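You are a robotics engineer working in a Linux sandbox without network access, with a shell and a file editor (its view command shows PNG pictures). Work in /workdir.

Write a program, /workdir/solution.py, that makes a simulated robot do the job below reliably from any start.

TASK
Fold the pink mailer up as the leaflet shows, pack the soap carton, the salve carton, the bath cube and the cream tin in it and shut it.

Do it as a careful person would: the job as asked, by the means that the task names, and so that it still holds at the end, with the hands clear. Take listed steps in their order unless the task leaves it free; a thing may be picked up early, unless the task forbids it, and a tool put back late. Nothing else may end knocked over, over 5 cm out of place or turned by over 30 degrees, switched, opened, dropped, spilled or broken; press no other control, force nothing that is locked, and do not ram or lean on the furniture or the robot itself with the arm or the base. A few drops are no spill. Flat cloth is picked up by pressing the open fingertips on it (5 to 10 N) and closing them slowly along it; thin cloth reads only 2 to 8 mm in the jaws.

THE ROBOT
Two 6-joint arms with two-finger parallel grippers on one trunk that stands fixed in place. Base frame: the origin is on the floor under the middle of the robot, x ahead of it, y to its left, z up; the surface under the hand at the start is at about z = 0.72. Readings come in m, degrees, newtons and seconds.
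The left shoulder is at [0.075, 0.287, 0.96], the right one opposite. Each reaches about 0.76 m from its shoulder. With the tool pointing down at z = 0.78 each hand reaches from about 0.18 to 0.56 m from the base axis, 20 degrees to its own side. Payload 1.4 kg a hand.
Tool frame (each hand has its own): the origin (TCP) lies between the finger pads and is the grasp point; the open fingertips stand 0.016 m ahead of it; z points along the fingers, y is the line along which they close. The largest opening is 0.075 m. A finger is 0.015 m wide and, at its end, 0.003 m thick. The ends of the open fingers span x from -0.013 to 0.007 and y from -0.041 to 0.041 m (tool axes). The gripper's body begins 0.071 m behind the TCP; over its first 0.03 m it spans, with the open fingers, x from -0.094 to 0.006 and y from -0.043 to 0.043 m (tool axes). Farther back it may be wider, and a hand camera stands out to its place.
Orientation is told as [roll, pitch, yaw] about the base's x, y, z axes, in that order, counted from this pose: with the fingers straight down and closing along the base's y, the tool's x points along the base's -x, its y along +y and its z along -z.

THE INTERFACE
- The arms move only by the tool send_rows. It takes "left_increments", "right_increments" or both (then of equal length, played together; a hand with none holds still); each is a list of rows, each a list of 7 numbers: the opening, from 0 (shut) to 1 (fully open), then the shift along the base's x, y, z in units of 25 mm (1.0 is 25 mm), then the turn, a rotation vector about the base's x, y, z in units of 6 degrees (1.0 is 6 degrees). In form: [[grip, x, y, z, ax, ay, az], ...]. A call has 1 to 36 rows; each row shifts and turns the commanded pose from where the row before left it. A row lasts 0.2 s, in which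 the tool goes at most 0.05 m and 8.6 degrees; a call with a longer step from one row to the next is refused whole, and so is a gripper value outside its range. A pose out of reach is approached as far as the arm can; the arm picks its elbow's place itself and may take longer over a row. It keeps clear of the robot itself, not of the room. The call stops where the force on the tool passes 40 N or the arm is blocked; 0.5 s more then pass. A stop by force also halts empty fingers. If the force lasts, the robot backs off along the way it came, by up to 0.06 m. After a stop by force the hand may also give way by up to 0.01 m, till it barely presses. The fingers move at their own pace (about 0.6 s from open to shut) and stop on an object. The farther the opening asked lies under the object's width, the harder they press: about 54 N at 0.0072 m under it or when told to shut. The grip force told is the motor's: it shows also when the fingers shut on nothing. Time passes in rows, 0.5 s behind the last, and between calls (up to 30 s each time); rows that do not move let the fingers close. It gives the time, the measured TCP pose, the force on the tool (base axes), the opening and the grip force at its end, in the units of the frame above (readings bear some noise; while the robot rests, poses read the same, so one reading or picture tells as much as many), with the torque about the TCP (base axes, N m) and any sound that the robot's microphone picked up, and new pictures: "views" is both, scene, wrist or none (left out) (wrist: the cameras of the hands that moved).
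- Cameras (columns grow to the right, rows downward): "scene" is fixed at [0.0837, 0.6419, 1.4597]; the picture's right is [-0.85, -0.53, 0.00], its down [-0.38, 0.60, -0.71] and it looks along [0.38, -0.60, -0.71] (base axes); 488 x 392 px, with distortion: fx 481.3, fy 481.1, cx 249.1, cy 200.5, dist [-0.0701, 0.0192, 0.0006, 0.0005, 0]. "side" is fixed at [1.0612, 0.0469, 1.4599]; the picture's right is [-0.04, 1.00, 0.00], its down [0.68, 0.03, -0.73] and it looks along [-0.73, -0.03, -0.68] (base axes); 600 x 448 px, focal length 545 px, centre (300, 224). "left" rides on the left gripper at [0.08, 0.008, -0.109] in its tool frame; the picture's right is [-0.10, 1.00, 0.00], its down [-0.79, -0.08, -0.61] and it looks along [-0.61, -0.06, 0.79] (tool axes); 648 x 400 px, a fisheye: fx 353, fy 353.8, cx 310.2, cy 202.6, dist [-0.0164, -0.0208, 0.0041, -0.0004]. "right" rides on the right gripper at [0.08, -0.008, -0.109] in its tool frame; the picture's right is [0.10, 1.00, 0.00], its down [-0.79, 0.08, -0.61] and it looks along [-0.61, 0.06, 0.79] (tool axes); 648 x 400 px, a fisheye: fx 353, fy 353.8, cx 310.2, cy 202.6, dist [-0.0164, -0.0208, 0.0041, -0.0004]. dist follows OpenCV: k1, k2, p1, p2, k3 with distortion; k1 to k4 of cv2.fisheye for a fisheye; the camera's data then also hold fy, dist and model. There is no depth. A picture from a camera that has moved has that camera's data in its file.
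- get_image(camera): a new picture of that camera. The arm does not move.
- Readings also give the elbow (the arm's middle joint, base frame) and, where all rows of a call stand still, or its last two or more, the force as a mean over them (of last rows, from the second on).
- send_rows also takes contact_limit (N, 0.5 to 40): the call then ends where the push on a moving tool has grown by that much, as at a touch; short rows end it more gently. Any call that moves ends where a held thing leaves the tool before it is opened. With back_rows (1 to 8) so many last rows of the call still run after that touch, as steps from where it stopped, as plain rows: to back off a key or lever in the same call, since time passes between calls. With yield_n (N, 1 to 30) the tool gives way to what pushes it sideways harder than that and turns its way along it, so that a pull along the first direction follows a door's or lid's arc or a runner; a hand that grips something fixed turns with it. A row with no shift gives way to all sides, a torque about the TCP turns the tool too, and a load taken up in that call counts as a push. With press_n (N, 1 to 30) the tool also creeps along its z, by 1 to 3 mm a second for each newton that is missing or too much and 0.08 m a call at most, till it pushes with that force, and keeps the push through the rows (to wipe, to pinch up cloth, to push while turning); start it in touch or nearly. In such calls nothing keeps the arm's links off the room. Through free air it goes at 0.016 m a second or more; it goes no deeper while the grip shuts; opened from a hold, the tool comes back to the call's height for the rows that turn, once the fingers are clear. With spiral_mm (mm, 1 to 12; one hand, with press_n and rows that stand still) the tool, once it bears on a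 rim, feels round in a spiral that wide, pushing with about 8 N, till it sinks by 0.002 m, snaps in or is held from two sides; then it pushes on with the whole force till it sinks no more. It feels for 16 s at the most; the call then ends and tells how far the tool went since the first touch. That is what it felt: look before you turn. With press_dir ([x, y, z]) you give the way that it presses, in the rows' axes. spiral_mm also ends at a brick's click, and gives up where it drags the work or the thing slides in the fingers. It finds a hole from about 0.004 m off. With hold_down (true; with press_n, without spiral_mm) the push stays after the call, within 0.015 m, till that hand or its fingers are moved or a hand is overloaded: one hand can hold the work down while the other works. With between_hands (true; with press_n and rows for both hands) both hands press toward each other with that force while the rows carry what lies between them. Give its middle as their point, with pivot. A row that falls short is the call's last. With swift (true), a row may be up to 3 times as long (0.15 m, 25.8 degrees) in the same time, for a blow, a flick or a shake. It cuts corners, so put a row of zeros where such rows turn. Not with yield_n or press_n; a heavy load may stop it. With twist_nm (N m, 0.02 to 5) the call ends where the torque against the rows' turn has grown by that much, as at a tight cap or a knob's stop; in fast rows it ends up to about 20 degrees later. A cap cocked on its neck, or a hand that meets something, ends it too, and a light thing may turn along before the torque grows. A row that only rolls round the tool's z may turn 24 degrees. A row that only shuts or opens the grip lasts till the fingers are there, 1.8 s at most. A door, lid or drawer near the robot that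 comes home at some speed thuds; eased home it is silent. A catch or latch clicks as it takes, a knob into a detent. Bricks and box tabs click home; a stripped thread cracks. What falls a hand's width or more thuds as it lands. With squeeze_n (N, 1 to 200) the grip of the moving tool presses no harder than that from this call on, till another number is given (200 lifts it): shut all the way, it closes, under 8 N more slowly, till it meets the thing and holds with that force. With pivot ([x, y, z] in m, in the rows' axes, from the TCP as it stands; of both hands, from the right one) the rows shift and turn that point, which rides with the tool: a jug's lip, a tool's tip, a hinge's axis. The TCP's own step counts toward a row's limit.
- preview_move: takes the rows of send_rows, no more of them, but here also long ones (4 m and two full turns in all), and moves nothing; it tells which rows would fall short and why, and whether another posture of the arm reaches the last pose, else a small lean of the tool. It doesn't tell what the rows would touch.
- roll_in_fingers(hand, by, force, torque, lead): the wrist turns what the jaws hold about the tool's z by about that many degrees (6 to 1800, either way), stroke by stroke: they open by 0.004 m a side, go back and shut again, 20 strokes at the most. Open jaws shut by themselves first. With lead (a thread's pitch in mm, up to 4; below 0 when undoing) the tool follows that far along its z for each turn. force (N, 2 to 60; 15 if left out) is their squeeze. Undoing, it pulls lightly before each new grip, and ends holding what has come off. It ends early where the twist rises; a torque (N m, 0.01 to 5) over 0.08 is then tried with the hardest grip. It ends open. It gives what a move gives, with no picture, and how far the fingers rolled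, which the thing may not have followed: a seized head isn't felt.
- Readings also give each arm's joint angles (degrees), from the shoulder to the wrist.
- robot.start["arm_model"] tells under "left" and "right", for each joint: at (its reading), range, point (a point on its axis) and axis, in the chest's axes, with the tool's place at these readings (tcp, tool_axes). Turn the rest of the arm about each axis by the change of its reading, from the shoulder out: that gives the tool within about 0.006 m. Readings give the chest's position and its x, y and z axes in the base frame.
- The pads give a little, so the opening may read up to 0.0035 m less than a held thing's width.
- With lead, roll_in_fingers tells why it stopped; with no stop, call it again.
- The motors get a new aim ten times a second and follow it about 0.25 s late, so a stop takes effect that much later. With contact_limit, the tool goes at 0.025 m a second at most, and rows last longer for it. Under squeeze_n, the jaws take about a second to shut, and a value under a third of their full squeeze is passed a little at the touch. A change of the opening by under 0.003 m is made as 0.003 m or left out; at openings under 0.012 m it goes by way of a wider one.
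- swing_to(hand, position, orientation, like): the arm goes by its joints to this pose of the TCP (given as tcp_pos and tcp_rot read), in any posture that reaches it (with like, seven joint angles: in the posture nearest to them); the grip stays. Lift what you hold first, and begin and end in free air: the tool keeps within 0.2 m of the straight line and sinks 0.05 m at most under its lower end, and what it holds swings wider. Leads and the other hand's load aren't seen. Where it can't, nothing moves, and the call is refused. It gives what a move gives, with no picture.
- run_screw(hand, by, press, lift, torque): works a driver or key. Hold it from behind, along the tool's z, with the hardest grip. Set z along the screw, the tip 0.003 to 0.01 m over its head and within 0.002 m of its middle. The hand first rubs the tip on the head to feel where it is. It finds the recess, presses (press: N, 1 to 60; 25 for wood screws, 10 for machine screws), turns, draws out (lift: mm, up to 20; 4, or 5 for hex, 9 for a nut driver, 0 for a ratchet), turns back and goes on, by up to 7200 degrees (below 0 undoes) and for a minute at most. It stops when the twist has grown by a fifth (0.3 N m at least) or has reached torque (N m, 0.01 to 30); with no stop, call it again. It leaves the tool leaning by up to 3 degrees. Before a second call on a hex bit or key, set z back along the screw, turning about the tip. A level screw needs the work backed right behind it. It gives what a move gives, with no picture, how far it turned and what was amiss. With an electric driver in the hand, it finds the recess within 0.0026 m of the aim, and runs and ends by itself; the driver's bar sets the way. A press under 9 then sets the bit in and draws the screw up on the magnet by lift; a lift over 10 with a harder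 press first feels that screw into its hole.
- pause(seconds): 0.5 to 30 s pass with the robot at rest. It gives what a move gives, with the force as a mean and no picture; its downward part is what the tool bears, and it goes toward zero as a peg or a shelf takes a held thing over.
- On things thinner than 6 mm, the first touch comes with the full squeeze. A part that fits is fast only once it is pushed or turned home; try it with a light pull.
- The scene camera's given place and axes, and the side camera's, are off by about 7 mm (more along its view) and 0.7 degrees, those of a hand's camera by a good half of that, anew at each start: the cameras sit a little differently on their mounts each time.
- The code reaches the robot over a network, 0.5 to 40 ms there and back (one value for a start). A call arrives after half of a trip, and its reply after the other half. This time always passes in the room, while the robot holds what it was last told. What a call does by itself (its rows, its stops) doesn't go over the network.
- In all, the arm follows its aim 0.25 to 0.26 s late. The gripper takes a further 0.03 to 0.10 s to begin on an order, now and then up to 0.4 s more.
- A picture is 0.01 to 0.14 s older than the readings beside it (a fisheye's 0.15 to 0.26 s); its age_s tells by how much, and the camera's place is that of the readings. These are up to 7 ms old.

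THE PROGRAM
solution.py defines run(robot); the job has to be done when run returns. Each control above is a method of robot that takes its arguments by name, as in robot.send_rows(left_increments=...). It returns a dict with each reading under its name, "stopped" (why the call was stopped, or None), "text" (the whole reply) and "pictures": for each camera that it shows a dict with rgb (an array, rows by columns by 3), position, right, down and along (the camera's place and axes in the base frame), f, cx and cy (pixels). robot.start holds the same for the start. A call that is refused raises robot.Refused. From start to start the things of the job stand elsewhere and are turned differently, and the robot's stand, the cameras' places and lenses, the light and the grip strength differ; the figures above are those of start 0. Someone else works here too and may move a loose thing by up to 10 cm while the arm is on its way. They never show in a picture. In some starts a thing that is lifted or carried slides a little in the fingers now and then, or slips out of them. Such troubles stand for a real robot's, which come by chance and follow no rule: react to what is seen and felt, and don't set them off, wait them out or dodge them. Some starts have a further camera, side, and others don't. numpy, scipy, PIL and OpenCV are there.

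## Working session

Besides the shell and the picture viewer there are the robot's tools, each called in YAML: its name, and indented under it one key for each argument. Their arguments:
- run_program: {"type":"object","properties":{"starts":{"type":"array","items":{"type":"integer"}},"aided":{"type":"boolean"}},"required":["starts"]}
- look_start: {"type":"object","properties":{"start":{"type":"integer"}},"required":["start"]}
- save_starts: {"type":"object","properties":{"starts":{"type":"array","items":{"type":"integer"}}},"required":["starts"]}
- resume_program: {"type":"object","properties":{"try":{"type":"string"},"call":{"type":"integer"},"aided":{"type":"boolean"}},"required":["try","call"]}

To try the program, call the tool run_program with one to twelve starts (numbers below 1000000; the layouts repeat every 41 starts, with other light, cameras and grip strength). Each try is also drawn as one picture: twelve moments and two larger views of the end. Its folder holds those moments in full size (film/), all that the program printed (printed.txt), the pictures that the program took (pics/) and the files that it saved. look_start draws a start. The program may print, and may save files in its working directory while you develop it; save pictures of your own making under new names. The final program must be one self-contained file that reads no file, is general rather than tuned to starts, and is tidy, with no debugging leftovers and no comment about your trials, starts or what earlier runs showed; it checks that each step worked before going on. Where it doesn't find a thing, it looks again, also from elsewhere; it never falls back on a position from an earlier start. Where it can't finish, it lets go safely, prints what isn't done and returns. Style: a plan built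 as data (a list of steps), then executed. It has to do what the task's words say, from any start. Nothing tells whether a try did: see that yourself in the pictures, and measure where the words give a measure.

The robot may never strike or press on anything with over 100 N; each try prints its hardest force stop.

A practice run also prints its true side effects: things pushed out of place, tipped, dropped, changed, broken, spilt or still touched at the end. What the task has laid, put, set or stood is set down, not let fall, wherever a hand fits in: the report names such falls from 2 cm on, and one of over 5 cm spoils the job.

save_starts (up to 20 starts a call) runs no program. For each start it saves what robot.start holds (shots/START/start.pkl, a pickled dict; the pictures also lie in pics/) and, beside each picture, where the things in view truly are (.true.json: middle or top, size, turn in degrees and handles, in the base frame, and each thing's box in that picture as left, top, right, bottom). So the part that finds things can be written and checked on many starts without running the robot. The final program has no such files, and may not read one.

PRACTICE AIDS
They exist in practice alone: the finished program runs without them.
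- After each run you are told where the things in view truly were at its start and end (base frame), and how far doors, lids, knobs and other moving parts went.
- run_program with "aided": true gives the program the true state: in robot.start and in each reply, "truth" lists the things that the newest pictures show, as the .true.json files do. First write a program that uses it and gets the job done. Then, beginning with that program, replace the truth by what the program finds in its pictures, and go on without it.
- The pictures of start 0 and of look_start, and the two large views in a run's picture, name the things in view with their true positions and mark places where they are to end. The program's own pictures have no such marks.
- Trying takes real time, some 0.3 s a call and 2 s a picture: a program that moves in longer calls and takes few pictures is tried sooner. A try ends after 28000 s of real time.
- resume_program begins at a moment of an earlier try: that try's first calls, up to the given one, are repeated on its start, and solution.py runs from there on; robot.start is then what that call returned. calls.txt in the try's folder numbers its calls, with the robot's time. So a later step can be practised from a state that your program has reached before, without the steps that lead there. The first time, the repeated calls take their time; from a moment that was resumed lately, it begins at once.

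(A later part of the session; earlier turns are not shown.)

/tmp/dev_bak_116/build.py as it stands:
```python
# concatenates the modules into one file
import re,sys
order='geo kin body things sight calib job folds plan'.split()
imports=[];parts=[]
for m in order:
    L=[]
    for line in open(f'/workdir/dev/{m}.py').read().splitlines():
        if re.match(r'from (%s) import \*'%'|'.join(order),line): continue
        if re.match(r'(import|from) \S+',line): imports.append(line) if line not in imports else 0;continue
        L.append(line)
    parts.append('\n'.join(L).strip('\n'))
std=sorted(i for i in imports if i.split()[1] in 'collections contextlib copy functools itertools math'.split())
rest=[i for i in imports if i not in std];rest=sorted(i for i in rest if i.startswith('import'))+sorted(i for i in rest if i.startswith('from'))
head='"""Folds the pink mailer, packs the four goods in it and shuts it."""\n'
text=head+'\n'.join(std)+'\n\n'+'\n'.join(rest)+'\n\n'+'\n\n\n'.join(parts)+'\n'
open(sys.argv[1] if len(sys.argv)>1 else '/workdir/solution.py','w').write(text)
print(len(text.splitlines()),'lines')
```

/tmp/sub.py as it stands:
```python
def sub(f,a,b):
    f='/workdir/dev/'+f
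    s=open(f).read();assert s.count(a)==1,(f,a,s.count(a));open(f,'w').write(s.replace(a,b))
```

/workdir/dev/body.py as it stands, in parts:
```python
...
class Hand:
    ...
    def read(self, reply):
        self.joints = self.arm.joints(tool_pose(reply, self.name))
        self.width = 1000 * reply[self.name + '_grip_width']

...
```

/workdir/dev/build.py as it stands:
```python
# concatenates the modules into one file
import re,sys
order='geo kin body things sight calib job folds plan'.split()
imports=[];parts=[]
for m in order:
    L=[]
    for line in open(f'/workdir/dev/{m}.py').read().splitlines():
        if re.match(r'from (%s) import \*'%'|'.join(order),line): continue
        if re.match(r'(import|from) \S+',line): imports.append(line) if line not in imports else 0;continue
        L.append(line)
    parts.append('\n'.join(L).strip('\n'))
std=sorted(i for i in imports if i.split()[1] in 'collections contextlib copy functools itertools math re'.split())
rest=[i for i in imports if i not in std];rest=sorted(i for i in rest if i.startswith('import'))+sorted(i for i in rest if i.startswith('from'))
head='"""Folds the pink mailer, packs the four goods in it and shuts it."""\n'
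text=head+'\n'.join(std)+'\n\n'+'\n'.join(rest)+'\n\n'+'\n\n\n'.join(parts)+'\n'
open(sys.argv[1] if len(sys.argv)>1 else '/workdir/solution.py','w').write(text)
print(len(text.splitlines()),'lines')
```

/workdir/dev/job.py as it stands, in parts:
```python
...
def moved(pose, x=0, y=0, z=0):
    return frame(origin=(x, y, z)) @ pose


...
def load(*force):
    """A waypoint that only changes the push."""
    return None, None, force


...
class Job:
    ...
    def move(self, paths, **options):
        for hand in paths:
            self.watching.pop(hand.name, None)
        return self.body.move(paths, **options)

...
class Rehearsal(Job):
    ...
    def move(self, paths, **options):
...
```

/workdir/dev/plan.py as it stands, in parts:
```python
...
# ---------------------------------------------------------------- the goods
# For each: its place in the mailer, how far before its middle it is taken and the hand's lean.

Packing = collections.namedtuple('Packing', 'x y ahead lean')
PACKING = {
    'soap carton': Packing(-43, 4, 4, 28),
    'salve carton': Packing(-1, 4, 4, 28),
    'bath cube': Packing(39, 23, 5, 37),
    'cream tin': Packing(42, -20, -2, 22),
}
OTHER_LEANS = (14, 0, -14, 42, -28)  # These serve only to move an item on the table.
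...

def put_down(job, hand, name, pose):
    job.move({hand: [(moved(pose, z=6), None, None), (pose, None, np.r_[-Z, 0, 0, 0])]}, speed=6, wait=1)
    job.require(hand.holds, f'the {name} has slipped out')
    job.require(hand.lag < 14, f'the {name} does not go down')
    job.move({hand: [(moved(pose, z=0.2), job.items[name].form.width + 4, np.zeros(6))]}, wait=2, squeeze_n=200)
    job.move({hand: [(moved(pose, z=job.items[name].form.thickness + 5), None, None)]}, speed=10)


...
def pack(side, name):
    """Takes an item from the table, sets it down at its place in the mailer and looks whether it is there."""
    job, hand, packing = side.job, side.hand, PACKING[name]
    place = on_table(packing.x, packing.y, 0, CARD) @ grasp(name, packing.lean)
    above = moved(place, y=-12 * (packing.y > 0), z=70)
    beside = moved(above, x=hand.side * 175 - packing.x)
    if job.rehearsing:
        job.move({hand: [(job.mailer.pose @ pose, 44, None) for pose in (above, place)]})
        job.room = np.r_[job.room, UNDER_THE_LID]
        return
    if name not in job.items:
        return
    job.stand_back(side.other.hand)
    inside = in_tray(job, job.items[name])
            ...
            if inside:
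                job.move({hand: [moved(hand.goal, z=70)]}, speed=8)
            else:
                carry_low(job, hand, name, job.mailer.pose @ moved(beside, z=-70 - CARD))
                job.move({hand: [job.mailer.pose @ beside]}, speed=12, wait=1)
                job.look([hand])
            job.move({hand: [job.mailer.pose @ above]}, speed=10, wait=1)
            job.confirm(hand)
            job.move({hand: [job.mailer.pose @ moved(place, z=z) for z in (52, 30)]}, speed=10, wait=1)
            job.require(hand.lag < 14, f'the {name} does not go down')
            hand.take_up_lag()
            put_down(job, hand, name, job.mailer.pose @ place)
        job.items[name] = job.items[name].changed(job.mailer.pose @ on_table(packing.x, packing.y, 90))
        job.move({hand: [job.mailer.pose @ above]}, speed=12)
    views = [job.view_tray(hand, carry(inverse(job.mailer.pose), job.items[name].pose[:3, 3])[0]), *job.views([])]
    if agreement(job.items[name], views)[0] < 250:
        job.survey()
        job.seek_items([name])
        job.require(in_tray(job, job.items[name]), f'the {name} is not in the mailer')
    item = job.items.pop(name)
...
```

```bash
cd /workdir/dev; cat things.py; cd ../runs; grep -H "tray crea\|tray soap\|tray salv\|tray bath" 1[23]*_start*/out.txt | awk '{print $1,$4,$(NF-3),$(NF-2),$(NF-1)}' | paste - - - - | cut -c1-250 | sed 's/[0-9]*_start[0-9]*\/out.txt://2g' | tail -40
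```

```text
from geo import *

# ---------------------------------------------------------------- the things
# The mailer's frame: the origin is on the table under the middle of the bottom,
# x points to its right side, y to its back, z up.

CARD = 2.7


def mirrored(half):
    return half + [(-x, y) for x, y in reversed(half) if x]


def arc(x, y, radius, begin, end, count=5):
    return [(x + radius * math.cos(a), y + radius * math.sin(a)) for a in np.radians(np.linspace(begin, end, count))]


def die_cut():
    """Panels as name: (parent, point of the crease, its axis, outline in the flat blank)."""
    panels = {
        'bottom': (None, (0, 0), Z, mirrored([(98.3, -54), (98.3, 54)])),
        'front': ('bottom', (0, -54), -X, mirrored(arc(0, -112, 11, 90, 0) + [(95, -112), (95, -54)])),
        'back': ('bottom', (0, 54), X, mirrored([(95, 54), (95, 111.7)])),
        'lid': ('back', (0, 111.7), X, mirrored([(87, 111.7), (87, 216.2)])),
        'tuck': ('lid', (0, 216.2), X, mirrored([(82, 216.2)] + arc(64, 249.3, 18, 0, 90))),
    }
    ear = [(95, 57), (145, 57), (145, 96), (120, 110), (95, 110)]
    wing = [(87, 115), (103, 119), (118, 131), (130, 147.5), (136, 161), (136, 192), (87, 211)]
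    inner = [(163, 51), (219.7, 50), (219.7, 39), (222.3, 37), (222.3, 20), (219.7, 18)]
    inner += [(x, -y) for x, y in reversed(inner)]
    for side, s in (('right ', 1), ('left ', -1)):
        def own(points, sy=1):
            return [(s * x, sy * y) for x, y in points]
        panels.update({
            side + 'front ear': ('front', (s * 95, 0), -s * Y, own(ear, -1)),
            side + 'back ear': ('back', (s * 95, 0), -s * Y, own(ear)),
            side + 'outer': ('bottom', (s * 98.3, 0), -s * Y,
                             own([(98.3, -55.3), (156.3, -55.3), (156.3, 55.3), (98.3, 55.3)])),
            side + 'top': (side + 'outer', (s * 156.3, 0), -s * Y, own([(156.3, -51), (163, -51), (163, 51), (156.3, 51)])),
            side + 'inner': (side + 'top', (s * 163, 0), -s * Y, own(inner)),
            side + 'wing': ('lid', (s * 87, 0), -s * Y, own(wing)),
        })
    return panels


def round_about(outline, step):
    """Evenly spaced points along an outline, and its direction at each."""
    corners, points, along = np.array(outline, float), [], []
    for a, b in zip(corners, np.roll(corners, -1, 0)):
        count = max(1, round(np.linalg.norm(b - a) / step))
        points += [a + (b - a) * index / count for index in range(count)]
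        along += [(b - a) / count] * count
    return np.array(points), np.array(along)


def lifted(points, height):
    return np.c_[points, np.full(len(points), height)]


class Form:
    """Hinged slabs of one thickness, with points on their rims, round their faces and all over them."""

    def __init__(self, parts, thickness):
        self.parts, self.thickness = parts, thickness
        rims, self.faces, clouds = [], [], []
        for index, (_, _, _, outline) in enumerate(parts.values()):
            ring, along = round_about(outline, 5.0)
            for height in (0, thickness):
                rims.append(np.c_[lifted(ring + along / 2, height), lifted(unit(along), 0),
                                  lifted(np.full(len(ring), thickness - 2 * height), index)])
            layers = np.linspace(0, thickness, 3 + int(thickness / 2))
            self.faces += [(index, lifted(round_about(outline, 12.0)[0], height)) for height in layers]
            rims += [np.array([[*corner, height, *Z, 0, index]]) for corner in outline for height in layers[2:-2:2]]
            contour = np.array(outline, np.float32)
            inner = [(x, y) for x in np.arange(ring[:, 0].min() + 3, ring[:, 0].max(), 7.0)
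                     for y in np.arange(ring[:, 1].min() + 3, ring[:, 1].max(), 7.0)
                     if cv2.pointPolygonTest(contour, (x, y), False) > 0]
            clouds.append(lifted(lifted(np.r_[inner, ring], thickness - CARD / 2), index))
        rims, clouds = np.concatenate(rims), np.concatenate(clouds)
        self.rim, self.along, self.across, self.rim_part = rims[:, :3], rims[:, 3:6], rims[:, 6], rims[:, 7].astype(int)
        self.cloud, self.cloud_part = clouds[:, :3], clouds[:, 3].astype(int)
        self.loops = np.concatenate([loop for _, loop in self.faces])
        self.loop_part = np.concatenate([[index] * len(loop) for index, loop in self.faces])
        self.loop_ends = np.cumsum([len(loop) for _, loop in self.faces])[:-1]
        self.creases = list(parts)[1:]
        self.carries = np.array([[crease in self.line(name) for crease in self.creases] for name in parts], bool)

    def line(self, name):
        """A part and all that it hangs on."""
        return [name] + self.line(self.parts[name][0]) if name else []

    def poses(self, angles):
        """The motion of each part out of the flat form."""
        poses = {}
        for name, (parent, point, axis, _) in self.parts.items():
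            poses[name] = poses[parent] @ about((*point, CARD / 2), axis * angles.get(name, 0)) if parent else np.eye(4)
        return poses


BLANK = Form(die_cut(), CARD)


def solid(length, width, height):
    """A block, or with no width a round tin."""
    outline = mirrored([(length / 2, -width / 2), (length / 2, width / 2)]) if width else arc(0, 0, length / 2, 15, 360, 24)
    form = Form({'body': (None, (0, 0), Z, outline)}, height)
    form.width, form.radius = width or length, math.hypot(length, width) / 2
    form.period = 15 if not width else 90 if width == length else 180
    return form


def on_table(x, y, yaw, z=0.0):
    return frame(turn(Z * yaw), (x, y, z))


def yaw_of(pose):
    return math.degrees(math.atan2(pose[1, 0], pose[0, 0]))


class Thing:
    """Where a thing is thought to be, and how far its creases are bent."""

    def __init__(self, name, form, pose, angles=None):
        self.name, self.form, self.pose = name, form, pose
        self.angles = dict.fromkeys(form.creases, 0.0) | (angles or {})

    def changed(self, pose=None, angles=None):
        return Thing(self.name, self.form, self.pose if pose is None else pose, self.angles | (angles or {}))

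    def part_poses(self):
        return self.pose @ np.array(list(self.form.poses(self.angles).values()))

    def place(self, points, parts):
        poses = self.part_poses[parts]
        return np.einsum('nij,nj->ni', poses[:, :3, :3], points) + poses[:, :3, 3]

    def points(self):
        return self.place(self.form.cloud, self.form.cloud_part)
122_start1/out.txt: soap [-41. -0. -91.]	 salv -0. 3. -90.]	 bath [42. 22. -1.]	 crea 44. -25. 105.]
122_start10/out.txt: soap [-41. 1. -91.]	 salv 2. 3. -90.]	 bath 38. 19. -90.]	 crea 40. -17. 102.]
122_start11/out.txt: soap [-41. 3. 89.]	 salv 1. 1. 90.]	 bath [39. 22. 0.]	 crea 43. -24. 109.]
122_start15/out.txt: soap [-44. 1. 90.]	 salv [-3. -1. 91.]	 bath [37. 21. -0.]	 crea 43. -22. 80.]
122_start15/out.txt: crea 43. -22. 80.]	 crea 43. -22. 80.]	 soap [-43. 3. 89.]	 salv 0. 0. 90.]
122_start37/out.txt: bath [41. 23. -1.]	 crea 44. -23. 89.]	 soap [-43. -4. -90.]	 salv 0. 4. 90.]
122_start4/out.txt: bath [40. 19. 0.]	 crea 44. -24. 111.]	 soap [-44. 3. -90.]	 salv 0. -4. 90.]
122_start6/out.txt: bath [40. 21. -0.]	 crea 43. -25. 76.]	 soap [-41. -2. -90.]	 salv -2. 1. -89.]
122_start7/out.txt: bath [39. 24. -0.]	 soap [-43. 2. -90.]	 salv [-1. -2. 90.]	 bath [38. 21. -1.]
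122_start8/out.txt: crea 43. -27. 73.]	 soap [-43. 1. 90.]	 salv -2. 1. -89.]	 bath [37. 24. -0.]
123_start17/out.txt: soap [-42. 3. 89.]	 salv [-2. -1. 90.]	 bath [39. 21. -1.]	 crea 43. -26. 77.]
123_start19/out.txt: soap [-128. 5. -91.]	 soap [-128. 5. -91.]	 soap [-128. 5. -91.]	 salv -3. 3. -90.]
123_start19/out.txt: bath [41. 20. -0.]	 crea 41. -26. 85.]	 soap [-40. -0. -90.]	 salv [-1. -1. 91.]
123_start20/out.txt: bath [41. 19. 0.]	 crea 43. -22. 121.]	 soap [-42. 0. -90.]	 salv [-2. -1. 90.]
123_start22/out.txt: bath 36. 22. -89.]	 crea 44. -26. -0.]	 soap [-40. 0. -91.]	 salv [-1. 0. 90.]
123_start23/out.txt: bath [41. 20. -1.]	 crea 40. -17. 50.]	 soap [-43. 1. 89.]	 salv -1. -0. -89.]
123_start25/out.txt: bath [38. 22. 0.]	 crea 42. -22. 68.]	 soap [-43. 1. -91.]	 salv 1. -1. 90.]
123_start27/out.txt: bath [41. 22. 0.]	 crea 44. -22. -13.]	 soap [-45. 1. -90.]	 salv 2. -1. 90.]
123_start31/out.txt: bath 40. 22. -90.]	 crea 43. -23. 77.]	 soap [-46. 2. 90.]	 salv -1. 1. -89.]
132_start16/out.txt: bath [40. 23. -0.]	 crea 43. -25. 96.]	 soap [-42. 0. -91.]	 salv [-3. 1. 90.]
132_start17/out.txt: bath [37. 21. -1.]	 crea 43. -25. 75.]	 soap [-40. -1. -90.]	 salv 0. -1. 90.]
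132_start20/out.txt: bath [43. 16. 0.]	 crea 42. -23. 103.]	 soap [-42. 1. -91.]	 salv 1. 2. -90.]
132_start21/out.txt: bath [40. 20. -1.]	 crea 44. -25. 51.]	 soap [-42. -1. -90.]	 salv 0. -3. 90.]
132_start22/out.txt: bath [40. 22. 0.]	 crea 43. -24. -15.]	 soap [-42. 2. 89.]	 salv 1. -2. -90.]
132_start24/out.txt: bath [38. 23. -0.]	 crea 44. -25. 78.]	 soap [-40. 2. 89.]	 salv 0. 0. -89.]
132_start25/out.txt: bath [39. 22. 0.]	 crea 44. -20. 66.]	 soap [-42. 0. -91.]	 salv 0. 0. -90.]
132_start26/out.txt: bath [38. 23. -1.]	 crea 44. -23. 88.]	 soap [-41. 1. 90.]	 salv [-1. 2. 90.]
132_start28/out.txt: bath [38. 21. 0.]	 crea 45. -24. 85.]	 soap [-40. 3. 90.]	 salv -2. 2. -89.]
132_start29/out.txt: bath [41. 21. -1.]	 crea 44. -27. 79.]	 soap [-44. 2. -90.]	 salv [-1. 1. 90.]
132_start31/out.txt: bath 36. 18. -90.]	 crea 44. -21. 79.]	 soap [-39. 1. 90.]	 salv 3. 1. 89.]
138_start30/out.txt: bath [41. 19. 0.]	 crea 45. -23. 92.]	 soap [-46. 2. -90.]	 salv -0. 4. -90.]
138_start42/out.txt: bath [35. 22. -0.]	 crea 45. -20. 90.]	 soap [-43. -1. -90.]	 salv 2. 4. -90.]
138_start44/out.txt: bath [38. 20. -0.]	 crea 43. -28. 55.]		
```

```bash
cd /workdir/dev; grep -n "FORMS\|GOODS" sight.py things.py calib.py | head; sed -n 1,200p harness.py | cut -c1-260
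```

```text
sight.py:22:GOODS = tuple(COLOURS)[2:]
sight.py:54:        self.masks.update({name: COLOURS[name][0](*tint, light) for name in GOODS})
sight.py:73:            hidden = self.robot & ~self.masks['mat'] | np.any([self.masks[other] for other in GOODS], 0)
sight.py:74:            if name in GOODS:
sight.py:195:    if thing.name in GOODS:
sight.py:250:FORMS = {
sight.py:268:            found.append((areas.sum(0) @ [1, -1] * (1.1 if form is FORMS[name][0] else 1), item))
# development harness: logs, saves states, resumes
import plan as P, job as J
from plan import *
import pickle,time,os,traceback,sys
np.set_printoptions(precision=1,suppress=True,linewidth=190)
def tname(k):
    k=k[12:];return k.replace('wall top','top').replace('lid wing','wing').replace(' flap','').replace(' wall','')
def short(k): return ''.join(w[0].upper() for w in k.split()[:-1])+k.split()[-1]
G=np.eye(4)
def tpose(t): return G@on_table(t['centre'][0]*1000,t['centre'][1]*1000,t['yaw'])
def diff(a,b): return np.r_[(a-b)[:2,3],wrap(yaw_of(a)-yaw_of(b),90)]
def xy(a): return np.r_[a[:2,3],yaw_of(a)].round()
class Spy:
    def __init__(s,robot,n=0,drop=()):
        s.robot,s.n,s.truth,s.fresh,s.Refused,s.drop=robot,n,{},{},robot.Refused,drop
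        s.start=dict(robot.start);s.start['pictures']={k:v for k,v in robot.start.get('pictures',{}).items() if k not in drop}
        s.t=robot.start.get('t',0);s.note(robot.start);s.log=[];s.job=None;s.pics=0
    def note(s,r):
        s.t=r.get('t',s.t)
        for t in r.get('truth') or []: s.truth[t['name']]=t;s.fresh[t['name']]=s.n
    peek=0;shown={};within={}
    def send_rows(s,**k):
        call=s.__getattr__('send_rows');keys=[x for x in k if x.endswith('_increments')];n=len(k[keys[0]])
        where=[x.name for x in traceback.extract_stack()]
        s.peek=next((s.within[w] for w in where[::-1] if w in s.within),0)
        if not s.peek or 'travel' in where: return call(**k)
        heard=None
        for a in range(0,n,s.peek):
            r=call(**dict(k,**{x:k[x][a:a+s.peek] for x in keys}));heard=r.get('heard') or heard
            o=f"    {s.n} {s.log[-1]['where'].split('/')[-1]} {min(n,a+s.peek)}/{n}"
            [s.get_image(camera=c) for c in s.cam.split() if c in s.start["pictures"]];m=s.truth.get('pink mailer');M=s.job.mailer.pose
            for x in keys:
                h=copy.copy(s.job.body.hands[x.split('_')[0]]);h.read(r);mi=np.diag([h.side,1,1,1])
                o+=f" {h.name[0]} {(mi@inverse(M)@h.pose)[:3,3]} w {h.width:.1f}"+(f" N {r[h.name+'_grasp_force']:.0f}" if r[h.name+'_grasp_force']>2 else '')
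            if m:
                D=inverse(M)@tpose(m);D=np.r_[D[:2,3],yaw_of(D)]
                if np.abs(D-s.shown.get('box',0)).max()>1.5: o+=f' BOX {D.round()}';s.shown['box']=D
                if m['tilt']>1: o+=f" tilt {m['tilt']}"
            ch={c:v for c,v in s.angles().items() if abs(v-s.shown.get(c,0))>=(1 if c.endswith(("top","front","back","outer")) else 2)};s.shown.update(ch)
            print(o,*[f'{short(c)} {v:.0f}' for c,v in ch.items()])
            if r['stopped']:
                r=dict(r,stopped=re.sub(r'row (\d+)',lambda m:f'row {int(m[1])+a}',r['stopped']));break
        return dict(r,heard=heard) if heard else r
    def __getattr__(s,name):
        def call(**k):
            r=getattr(s.robot,name)(**k);s.n+=1;s.note(r);s.pics+=len(r.get('pictures',{}))
            f=[x for x in traceback.extract_stack() if x.filename.endswith(('folds.py','plan.py'))]
            where='/'.join(f'{x.name}:{x.lineno}' for x in f[-2:])
            s.log.append(dict({a:b for a,b in r.items() if a not in('pictures','text')},n=s.n,call=name,where=where,args=k,
                M=s.job.mailer and s.job.mailer.pose,goal={h.name:(h.goal,h.force,h.aim,h.wanted,h.way,h.opening) for h in s.job.body.hands.values()},A=s.job.mailer and s.job.mailer.angles))
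            for x in r:
                if not x.startswith(('left','right','chest')) and x not in ('t','text','truth','pictures','stops so far') and not x.startswith('stopped ') and r[x]: print(f'   !! {s.n} {where} {x}: {str(r[x])[:90]}')
            return r
        return call
    def show(s,tag,side,names,cams='scene side left right'):
        [s.get_image(camera=c) for c in cams.split() if c in s.start['pictures']];job=s.job;F={tname(k):s.n-v for k,v in s.fresh.items()};A=s.angles()
        m=s.truth['pink mailer'];D=inverse(job.mailer.pose)@tpose(m)
        print('   ',s.n,tag,*[f'{short(k)} {A[k]}'+('' if F.get(k,0)<len(cams.split()) else '?') for k in map(side.crease,names)],'w',round(side.hand.width,1),round(job.body.reply[side.name+'_grasp_force']),(side.mirror@inverse(job.mailer.pose)@side.hand.pose)
    def angles(s):
        A={tname(k):t['now'] for k,t in s.truth.items() if 'now' in t}
        m=s.truth.get('pink mailer')
        for k,t in s.truth.items():
            if m and k.endswith(' ear') and 'axis' in t and s.n-s.fresh.get(k,-9)<4 and abs(t['axis'][2])>0.85:
                a=on_table(0,0,m['yaw'])[:3,:3].T@np.array(t['axis']);a*=np.sign(a[2]);w='back' if 'back' in k else 'front'
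                A[w]=round(90-math.degrees(math.asin(a[1]))*(1 if w=='back' else -1),1)
        return A
def pack_view(v):
    p=dict(v.picture);p['rgb']=cv2.imencode('.png',p['rgb'])[1].tobytes();return dict(picture=p,pose=v.pose,doubt=v.doubt,balls=v.balls,hand=v.hand and v.hand.name,cast=v.cast)
def unpack_view(d):
    p=dict(d['picture']);p['rgb']=cv2.imdecode(np.frombuffer(p['rgb'],np.uint8),1);return View(p,d['pose'],d['doubt'],d['balls'],d['hand'],d.get('cast',(0,0)))
def lite(t): return t and (t.name,t.pose,t.angles,FORMS.get(t.name,(BLANK,)).index(t.form))
def heavy(t): return t and Thing(t[0],FORMS.get(t[0],(BLANK,))[t[3] if len(t)>3 else 0],t[1],t[2])
def state_of(job):
    d=dict(job.__dict__);d.pop('robot');b=copy.copy(job.body);b.robot=None;b.reply=None;d['body']=b
    d['packed']=[lite(i) for i in job.packed];d['mailer']=lite(job.mailer);d['items']={k:lite(v) for k,v in job.items.items()};return d
def job_of(d,robot):
    job=Job.__new__(Job);job.fallen=set();job.casts=collections.defaultdict(lambda:(0,0));job.__dict__.update(d);job.robot=job.body.robot=robot
    job.mailer=heavy(d['mailer']);job.items={k:heavy(v) for k,v in d['items'].items()}
    job.packed=[heavy(k) if isinstance(k,tuple) else job.items[k].changed(inverse(job.mailer.pose)@job.items.pop(k).pose) for k in d['packed']];return job
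def instrument(spy):
    os.makedirs('looks',exist_ok=True);last={}
    init=View.__init__
    def vinit(s,picture,pose,doubt,balls=(),hand=None,cast=(0,0)): init(s,picture,pose,doubt,balls,hand,cast);s.balls=balls;s.cast=cast
    View.__init__=vinit
    views0=Job.views;seen={}
    def views(s,hands): seen['v']=views0(s,hands);return seen['v']
    Job.views=views
    look0=Job.look
    def look(s,hands,loose=None,*a,**k):
        loose=loose or {};before=s.mailer;t0=time.process_time()
        try: return look0(s,hands,loose,*a,**k)
        finally:
            A=spy.angles();m=spy.truth.get('pink mailer')
            pickle.dump(dict(views=[pack_view(v) for v in seen['v']],before=lite(before),after=lite(s.mailer),loose=loose,truth=spy.truth,G=G),open(f'looks/{spy.n:04d}.pkl','wb'))
            o=f'  {spy.n} look {"".join(h.name[0] for h in hands)} at {xy(s.mailer.pose)} moved {diff(s.mailer.pose,before.pose)}'
            if m: o+=f' ERR {diff(s.mailer.pose,tpose(m))}'+(f' tilt {m["tilt"]}' if m['tilt']>1 else '')
            o+=''.join(f' {short(c)} {s.mailer.angles[c]:.0f}'+(f'({A[c]:.0f})' if c in A else '') for c in loose)
            ch={c:a for c,a in A.items() if abs(a-last.get(c,0))>=5 and c not in loose};last.update(ch);last.update({c:A[c] for c in loose if c in A})
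            if ch: o+=' |'+''.join(f' {short(c)} {a:.0f}~{s.mailer.angles[c]:.0f}' for c,a in ch.items())
            print(o)
    Job.look=look
    find0=Job.find_item;count=itertools.count()
    def find(s,k,views,allowed):
        it=find0(s,k,views,allowed)
        if spy.n>70:
            pickle.dump(dict(views=[pack_view(v) for v in views],before=lite(s.mailer),truth=spy.truth,G=G,name=k,allowed=allowed),open(f'looks/item{spy.n:04d}_{next(count)}.pkl','wb'))
            t=spy.truth[k];print(f'  {spy.n} find {k[:4]} {len(views)}v',f"{xy(inverse(s.mailer.pose)@it.pose)}f{lite(it)[3]} ERR{diff(it.pose,tpose(t))} z{t['centre'][2]*1000-720:.0f}" if it else 'NONE')
        return it
    Job.find_item=find
    tray0=Job.view_tray
    def tray(s,hand,x):
        v=tray0(s,hand,x);pickle.dump(dict(views=[pack_view(v)],before=lite(s.mailer),truth=spy.truth,G=G),open(f'looks/tray{spy.n:04d}.pkl','wb'))
        m=tpose(spy.truth['pink mailer'])
        print(f'  {spy.n} tray',*[f"{k[:4]} {v.agreement(i).round()} at {xy(inverse(m)@tpose(spy.truth[k]))} z{spy.truth[k]['centre'][2]*1000-720:.0f}" for k,i in s.items.items() if in_tray(s,i)])
        return v
    Job.view_tray=tray
    def loud(name):
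        f=getattr(P,name)
        def g(job,*a,**k):
            print(f'  {spy.n} {name}',*[xy(x) if np.shape(x)==(4,4) else getattr(x,'name',x) for x in a if np.ndim(x)==0 or np.shape(x)==(4,4)])
            return f(job,*a,**k)
        setattr(P,name,g)
    for n in ('drag','set_aside'): loud(n)
def session(resume=None,stop=None,drop=(),hook=None,within=(),cam='side',attempts=None):
    """resume=(run folder prefix, step index); stop=last step index"""
    def run(robot):
        import glob
        t0=time.time();index=0;plan=None;real=sys.stdout;sys.stdout=open('out.txt','w',buffering=1)
        if resume:
            cands=[(pickle.load(open(f'/workdir/runs/{a}/state_{b:02d}.pkl','rb')),a,b) for a,b in (resume if isinstance(resume,list) else [resume])]
            S,a,index=min(cands,key=lambda c:sum(np.abs(h.arm.joints(tool_pose(robot.start,h.name))-h.joints).sum() for h in c[0]['job']['body'].hands.values()));print('resumed',a,index)
            spy=Spy(robot,S['n'],drop);spy.truth=S['truth'];G[:]=S.get('G',G);job=job_of(S['job'],spy)
            spy.start['pictures']=S['lenses'];spy.job=job;instrument(spy)
            plan=rebuild(job,S['plan'])
        else:
            spy=Spy(robot,0,drop);job=Job(spy);spy.job=job;instrument(spy)
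        spy.within,spy.cam=dict(within),cam
        if attempts: P.ATTEMPTS=attempts
        try:
            if not resume:
                plan=prepare(job);m=spy.truth.get('pink mailer')
                print('bearings',spy.n,round(spy.t),xy(job.mailer.pose),m and diff(job.mailer.pose,tpose(m)),'table',job.near,job.far,job.right,job.left,list(job.fixed))
                if m: G[:]=job.mailer.pose@inverse(tpose(m))
                print('  items',*[f'{xy(i.pose)}'+(f'{diff(i.pose,tpose(spy.truth[k]))}' if k in spy.truth else '') for k,i in job.items.items()])
                print('  plan',*[f'{xy(st.stance)} {st.steps[0].side}' for st,sp in plan if sp is st.steps[0]])
            if hook: return hook(job,plan,spy)
            while index<len(plan) and (stop is None or index<=stop):
                save(job,spy,plan,index)
                print(f'[{index}] call {spy.n} t {spy.t:.0f} real {time.time()-t0:.0f}: {plan[index][1].title} ({plan[index][1].side})')
                carry_out(job,*plan[index]);index+=1
            save(job,spy,plan,index)
        except Trouble as e: print('STOPPED',e);job.let_go()
        except Exception: traceback.print_exc(file=sys.stdout)
        finally:
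            pickle.dump(spy.log,open('log.pkl','wb'));print(f'end [{index}] call {spy.n} t {spy.t:.0f} real {time.time()-t0:.0f} cpu {time.process_time():.0f} pics {spy.pics}')
            sys.stdout=real;print(*[l for l in open('out.txt') if not l.startswith((' ','[','bear'))][-6:],sep='')
    return run
def midway(cases,within=(),cam='side scene',drop=()):
    """cases: (run folder, step index, call, function(job, plan, spy))"""
    def run(robot):
        real=sys.stdout;sys.stdout=open('out.txt','w',buffering=1);t0=time.time();best=[]
        for a,index,call,fn in cases:
            S=pickle.load(open(f'/workdir/runs/{a}/state_{index:02d}.pkl','rb'));L=pickle.load(open(f'/workdir/runs/{a}/log.pkl','rb'))
            e=next(x for x in L if x['n']==call);r=next(x for x in L[::-1] if x['n']<=call and 'left_tcp_pos' in x)
            best.append((sum(np.abs(np.subtract(r[k],robot.start[k])).sum() for k in ('left_tcp_pos','right_tcp_pos'))+abs(r['t']-robot.start['t'])/1e3,a,call,fn,S,e))
        _,a,call,fn,S,e=min(best,key=lambda b:b[0]);print('midway',a,call)
        spy=Spy(robot,call,drop);spy.truth=S['truth'];G[:]=S['G'];job=job_of(S['job'],spy);spy.start['pictures']=S['lenses'];spy.job=job;instrument(spy)
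        spy.within,spy.cam=dict(within),cam;job.mailer=job.mailer.changed(e['M'],e['A']);job.watching={}
        for n,h in job.body.hands.items(): h.goal,h.force,h.aim,h.wanted,h.way,h.opening=e['goal'][n]
        job.body.take(robot.start)
        try: fn(job,rebuild(job,S['plan']),spy)
        except Trouble as e: print('STOPPED',e)
        except Exception: traceback.print_exc(file=sys.stdout)
        finally:
            pickle.dump(spy.log,open('log.pkl','wb'));print(f'end call {spy.n} t {spy.t:.0f} real {time.time()-t0:.0f}')
            sys.stdout=real;print(*[l[:200] for l in open('out.txt')][-60:],sep='')
    return run
def save(job,spy,plan,index):
    lenses={k:{a:b for a,b in p.items() if a!='rgb'} for k,p in spy.start['pictures'].items()}
    pickle.dump(dict(job=state_of(job),n=spy.n,G=G,truth=spy.truth,lenses=lenses,plan=[(st.stance,sp.title,sp.side) for st,sp in plan]),open(f'state_{index:02d}.pkl','wb'))
def rebuild(job,saved):
    out=[];k=0;job=copy.copy(job);job.items={i.name:i.changed(job.mailer.pose@i.pose) for i in job.packed}|job.items
    for ways in stage_options(job):
        steps=next((w for w in ways if w[0].side==saved[k][2]),ways[0]);st=Stage(saved[k][0],steps);out+=[(st,s) for s in steps];k+=len(steps)
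    return out
```

```bash
cd /workdir/runs; for d in 1[23]*_start*; do if [ -f $d/out.txt ] && grep -q "shut the lid" $d/out.txt; then echo "$d  tin: $(grep 'tray crea' $d/out.txt | tail -1 | sed 's/.* at //') | $(grep 'shut_lid:' $d/out.txt | grep -m2 'w 71' | sed 's/.* r \[/[/' | cut -c1-60 | tr '\n' ' ') | $(grep -c 'shut the lid:' $d/out.txt) retries $(grep 'shut the lid:' $d/out.txt | head -1)"; fi; done | cut -c1-260; grep -H "lid" 13[36]_start*/printed.txt | cut -c1-160
```

```text
122_start1  tin: [ 44. -25. 105.] z12 |  | 2 retries shut the lid: a move was stopped: stopped in row 1 (right hand): the held thing left the tool; the commanded pose is now the measured one
122_start10  tin: [ 40. -17. 102.] z23 | [ 23.  -57.5  55.4] w 71.8 lid 86 tuck 94 [ 25.  -52.2  83.8] w 71.8  | 0 retries 
122_start11  tin: [ 43. -24. 109.] z12 |  | 0 retries 
122_start15  tin: [ 43. -22.  80.] z12 |  | 0 retries 
122_start37  tin: [ 44. -23.  89.] z12 | [ 22.3 -57.1  55.7] w 71.8 lid 86 tuck 94 [ 21.4 -59.6  48.2] w 71.8 lid 91 tuck 88  | 0 retries 
122_start4  tin: [ 44. -24. 111.] z12 | [ 22.  -50.7  87.7] w 71.9 lid 63 tuck -14 [ 22.9 -49.7  93.3] w 71.9 lid 60  | 2 retries shut the lid: the mailer is not seen well
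122_start6  tin: [ 43. -25.  76.] z12 | [ 33.9 -72.2  56.2] w 71.6 front 90 [ 33.2 -74.8  52. ] w 71.3 front 91 lid 86 tuck 49  | 2 retries shut the lid: the lid is at 53 degrees
122_start8  tin: [ 43. -27.  73.] z12 | [ 25.1 -57.3  56. ] w 71.6 lid 86 tuck 93 [ 24.4 -59.4  48.5] w 71.6 lid 91 tuck 88  | 0 retries 
123_start17  tin: [ 43. -26.  77.] z12 | [ 31.2 -68.2  47.7] w 71.5 tuck 60 [ 34.8 -82.8  23.5] w 71.5  | 3 retries shut the lid: the lid is at 53 degrees
123_start19  tin: [ 41. -26.  85.] z12 | [ 24.7 -51.2  94.1] w 71.8 [ 25.2 -49.8 139.1] w 71.8  | 0 retries 
123_start20  tin: [ 43. -22. 121.] z12 | [ 25.7 -50.1  94.3] w 71.7 [ 25.5 -50.3 139.7] w 71.7  | 0 retries 
123_start22  tin: [ 44. -26.  -0.] z13 |  | 1 retries shut the lid: the lid is at 81 degrees
123_start23  tin: [ 40. -17.  50.] z22 |  | 0 retries 
123_start25  tin: [ 42. -22.  68.] z12 |  | 2 retries shut the lid: the lid is at 86 degrees
123_start27  tin: [ 44. -22. -13.] z12 | [ 23.1 -55.4  57. ] w 71.8 BOX [-3. -1. -1.] lid 85 tuck 94 [ 23.  -60.2  49.3] w 71.8 BOX [-2. -4. -1.] lid 91 tuck 88  | 0 retries 
123_start31  tin: [ 43. -23.  77.] z12 | [ 29.1 -71.7  50.6] w 71.8 BOX [-1. -2.  0.] [ 28.9 -72.5  48.4] w 71.8  | 1 retries shut the lid: the lid is at 86 degrees
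132_start16  tin: [ 43. -25.  96.] z12 |  | 2 retries shut the lid: the lid is at 86 degrees
132_start17  tin: [ 43. -25.  75.] z12 | [ 19.4 -59.6  59. ] w 71.8 lid 83 tuck 96 [ 22.3 -52.1  96.3] w 71.7  | 0 retries 
132_start20  tin: [ 42. -23. 103.] z13 |  | 1 retries shut the lid: the lid is at 86 degrees
132_start21  tin: [ 44. -25.  51.] z13 | [ 25.  -49.8  94.4] w 71.9 [ 25.  -49.2 140.4] w 71.9  | 0 retries 
132_start22  tin: [ 43. -24. -15.] z13 |  | 0 retries 
132_start24  tin: [ 44. -25.  78.] z12 |  | 0 retries 
132_start25  tin: [ 44. -20.  66.] z12 | [ 22.8 -56.2  56. ] w 71.8 lid 86 tuck 94 [ 21.5 -60.8  48.6] w 71.8 lid 91 tuck 88  | 1 retries shut the lid: the wing is not folded
132_start26  tin: [ 44. -23.  88.] z12 | [ 26.9 -50.3  93. ] w 71.8 [ 27.2 -50.8 138.1] w 71.8  | 2 retries shut the lid: the lid is at 85 degrees
132_start28  tin: [ 45. -24.  85.] z12 |  | 0 retries 
132_start29  tin: [ 44. -27.  79.] z12 | [ 24.  -61.5  48.7] w 71.8 BOX [-0. -5. -2.] lid 91 tuck 88 [ 26.7 -52.1  92.1] w 71.8  | 0 retries 
132_start31  tin: [ 44. -21.  79.] z12 | [ 24.7 -50.6  94.4] w 71.8 [ 25.1 -50.  138.8] w 71.8  | 1 retries shut the lid: the lid is at 86 degrees
138_start30  tin: [ 45. -23.  92.] z12 |  | 0 retries 
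138_start42  tin: [ 45. -20.  90.] z12 |  | 0 retries 
138_start44  tin: [ 43. -28.  55.] z12 | [ 23.7 -54.7  61. ] w 71.7 lid 81 tuck 98 [ 23.2 -55.6  59.4] w 71.7  | 2 retries shut the lid: the lid is at 81 degrees
133_start41/printed.txt:Stopped: could not raise the back wall. Not done: raise the back wall, raise the front wall, fold the left ears in, fold the right ears 
133_start53/printed.txt:shut the lid: a move was stopped: out of reach
136_start42/printed.txt:shut the lid: the lid is at 81 degrees
136_start56/printed.txt:shut the lid: the wing is not folded
136_start91/printed.txt:Stopped: could not fold the right side wall. Not done: fold the right side wall, fold the left side wall, pack the soap carton, pack the
```

```bash
cd /workdir/dev; sed -n 245,275p sight.py; grep -h "tray bath\|tray crea" ../runs/122_start10/out.txt ../runs/123_start23/out.txt ../runs/132_start25/out.txt ../runs/138_start42/out.txt ../runs/132_start20/out.txt; cat ../runs/136_start42/printed.txt; python3 - <<'E'
import pickle
L=pickle.load(open('/workdir/runs/138_start44/log.pkl','rb'))
T={}
for e in L:
    for t in e.get('truth') or []: T[t['name']]=t
for k in T:
    if 'mailer' not in k or k=='pink mailer': print(k,{a:b for a,b in T[k].items() if a in('centre','size','yaw','tilt')})
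E
```

```text
            return best
    return found


# Each item's forms: as it should lie, and fallen on its side.
FORMS = {
    'soap carton': (solid(62, 42, 20), solid(62, 20, 42)),
    'salve carton': (solid(68, 22, 20),),
    'bath cube': (solid(36, 36, 22), solid(36, 22, 36)),
    'cream tin': (solid(44, 0, 19), solid(40, 19, 42)),
}


def find_item(name, forms, views, allowed):
    """The item, in that of its forms which suits, where the pictures show it within that part of the table; or None."""
    found = []
    for form in forms:
        item = search(Thing(name, form, np.eye(4)), views, range(0, form.period, 15), allowed)
        item, corrections, _ = fit(item, views, [10, 10, 15 if form.period > 15 else 0.01], (10, 7, 5, 4, 3, 3))
        areas = np.array([view.corrected(by).agreement(item) for view, by in zip(views, corrections)])
        shown = (areas[:, 0] > 250) & (areas[:, 0] > areas[:, 1])
        missed = (areas[:, 1] > 500) & (areas[:, 1] > 4 * areas[:, 0])
        if shown.sum() > missed.sum():
            found.append((areas.sum(0) @ [1, -1] * (1.1 if form is FORMS[name][0] else 1), item))
    return max(found, key=lambda option: option[0])[1] if found else None


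def map_table(views, blank):
    """The mat's near edge, where the free room behind the blank ends, and the mat's right and left edge."""
    mat = from_above(views, lambda view: view.masks['mat'].astype(np.float32), 0).sum(0) > 0.5
    free = mat.astype(np.uint8)
  421 tray bath [1584.    0.] at [ 38.  19. -90.] z14
  443 tray crea [1194.  103.] at [ 40. -17. 102.] z23
  431 tray bath [1481.    0.] at [41. 20. -1.] z14
  453 tray crea [435. 333.] at [ 40. -17.  50.] z22
  478 tray bath [1553.    0.] at [39. 22.  0.] z14
  504 tray crea [964.  74.] at [ 44. -20.  66.] z12
  553 tray bath [1453.    0.] at [35. 22. -0.] z14
  584 tray crea [1141.   39.] at [ 45. -20.  90.] z12
  547 tray bath [1167.    0.] at [43. 16.  0.] z14
  578 tray crea [929.  30.] at [ 42. -23. 103.] z13
fold the right side wall: the tabs do not click
fold the right side wall: the tabs do not click
shut the lid: the lid is at 81 degrees
pink mailer {'centre': [0.401, -0.022, 0.721], 'size': [0.196, 0.108, 0.003], 'yaw': -91.0, 'tilt': 0}
soap carton {'centre': [0.408, 0.022, 0.733], 'size': [0.062, 0.042, 0.02], 'yaw': -180.0, 'tilt': 0}
salve carton {'centre': [0.413, -0.022, 0.733], 'size': [0.068, 0.022, 0.02], 'yaw': -179.0, 'tilt': 0}
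bath cube {'centre': [0.43, -0.06, 0.734], 'size': [0.036, 0.036, 0.022], 'yaw': -90.0, 'tilt': 0}
cream tin {'centre': [0.373, -0.064, 0.732], 'size': [0.044, 0.044, 0.019], 'yaw': -36.0, 'tilt': 0}
```

```bash
cd /workdir/dev; cat /tmp/sub.py; python3 - <<'E'
exec(open('/tmp/sub.py').read())
sub('plan.py',"""# For each: its place in the mailer, how far before its middle it is taken and the hand's lean.

Packing = collections.namedtuple('Packing', 'x y ahead lean')
PACKING = {
    'soap carton': Packing(-43, 4, 4, 28),
    'salve carton': Packing(-1, 4, 4, 28),
    'bath cube': Packing(39, 23, 5, 37),
    'cream tin': Packing(42, -20, -2, 22),
}""","""# For each: its place in the mailer, how far before that it is lowered, how far before its middle it is taken, and
# the hand's lean. The tin comes down clear of the cube and then moves up to it, out of the tuck's way.

Packing = collections.namedtuple('Packing', 'x y before ahead lean')
PACKING = {
    'soap carton': Packing(-43, 4, 0, 4, 28),
    'salve carton': Packing(-1, 4, 0, 4, 28),
    'bath cube': Packing(39, 23, 0, 5, 37),
    'cream tin': Packing(42, -15, 5.5, -2, 22),
}""")
sub('plan.py',"""def put_down(job, hand, name, pose):
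    job.move({hand: [(moved(pose, z=6), None, None), (pose, None, np.r_[-Z, 0, 0, 0])]}, speed=6, wait=1)""",
"""def put_down(job, hand, name, pose, by_way_of=None):
    over = moved(pose if by_way_of is None else by_way_of, z=6)
    job.move({hand: [(over, None, None), (pose, None, np.r_[-Z, 0, 0, 0])]}, speed=6, wait=1)""")
sub('plan.py',"""    above = moved(place, y=-12 * (packing.y > 0), z=70)
""","""    lowered = moved(place, y=-packing.before)
    above = moved(lowered, y=-12 * (packing.y > 0), z=70)
""")
sub('plan.py',"job.mailer.pose @ moved(place, z=z) for z in (52, 30)","job.mailer.pose @ moved(lowered, z=z) for z in (52, 30)")
sub('plan.py',"            put_down(job, hand, name, job.mailer.pose @ place)","            put_down(job, hand, name, job.mailer.pose @ place, job.mailer.pose @ lowered)")
E
time python3 dry.py 3 | tail -22
```

```text
def sub(f,a,b):
    f='/workdir/dev/'+f
    s=open(f).read();assert s.count(a)==1,(f,a,s.count(a));open(f,'w').write(s.replace(a,b))
3 [449. 122. -95.] 300.0 [382.  74. -64.]l [ 372.   85. -118.]l [410. -20. -94.]l 0 D Aso 1 D 2 Asa Acr D 3 4 5 6 7 8 9 10 11 12 | t 927 n 330 p 206 cpu 40
real	0m40.206s
user	0m39.898s
sys	0m0.337s
```

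```bash
cd /workdir/dev; python3 build.py; cp ../solution.py sol_v4.py; python3 - <<'E'
import ast,re,collections
s=open('/workdir/solution.py').read();t=ast.parse(s)
names=collections.Counter(re.findall(r'[A-Za-z_]\w*',s))
for n in ast.walk(t):
    if isinstance(n,(ast.FunctionDef,ast.ClassDef)) and names[n.name]<2: print('unused',n.name)
    if isinstance(n,ast.Name) and isinstance(n.ctx,ast.Store) and names[n.id]<2: print('unused var',n.id)
print(max(map(len,s.splitlines())), 'open(' in s)
E
python3 -c "
import sys; sys.path.insert(0,'/workdir'); import solution; print('ok')"; rm -rf /workdir/__pycache__
```

```text
2239 lines
unused run
139 False
ok
```

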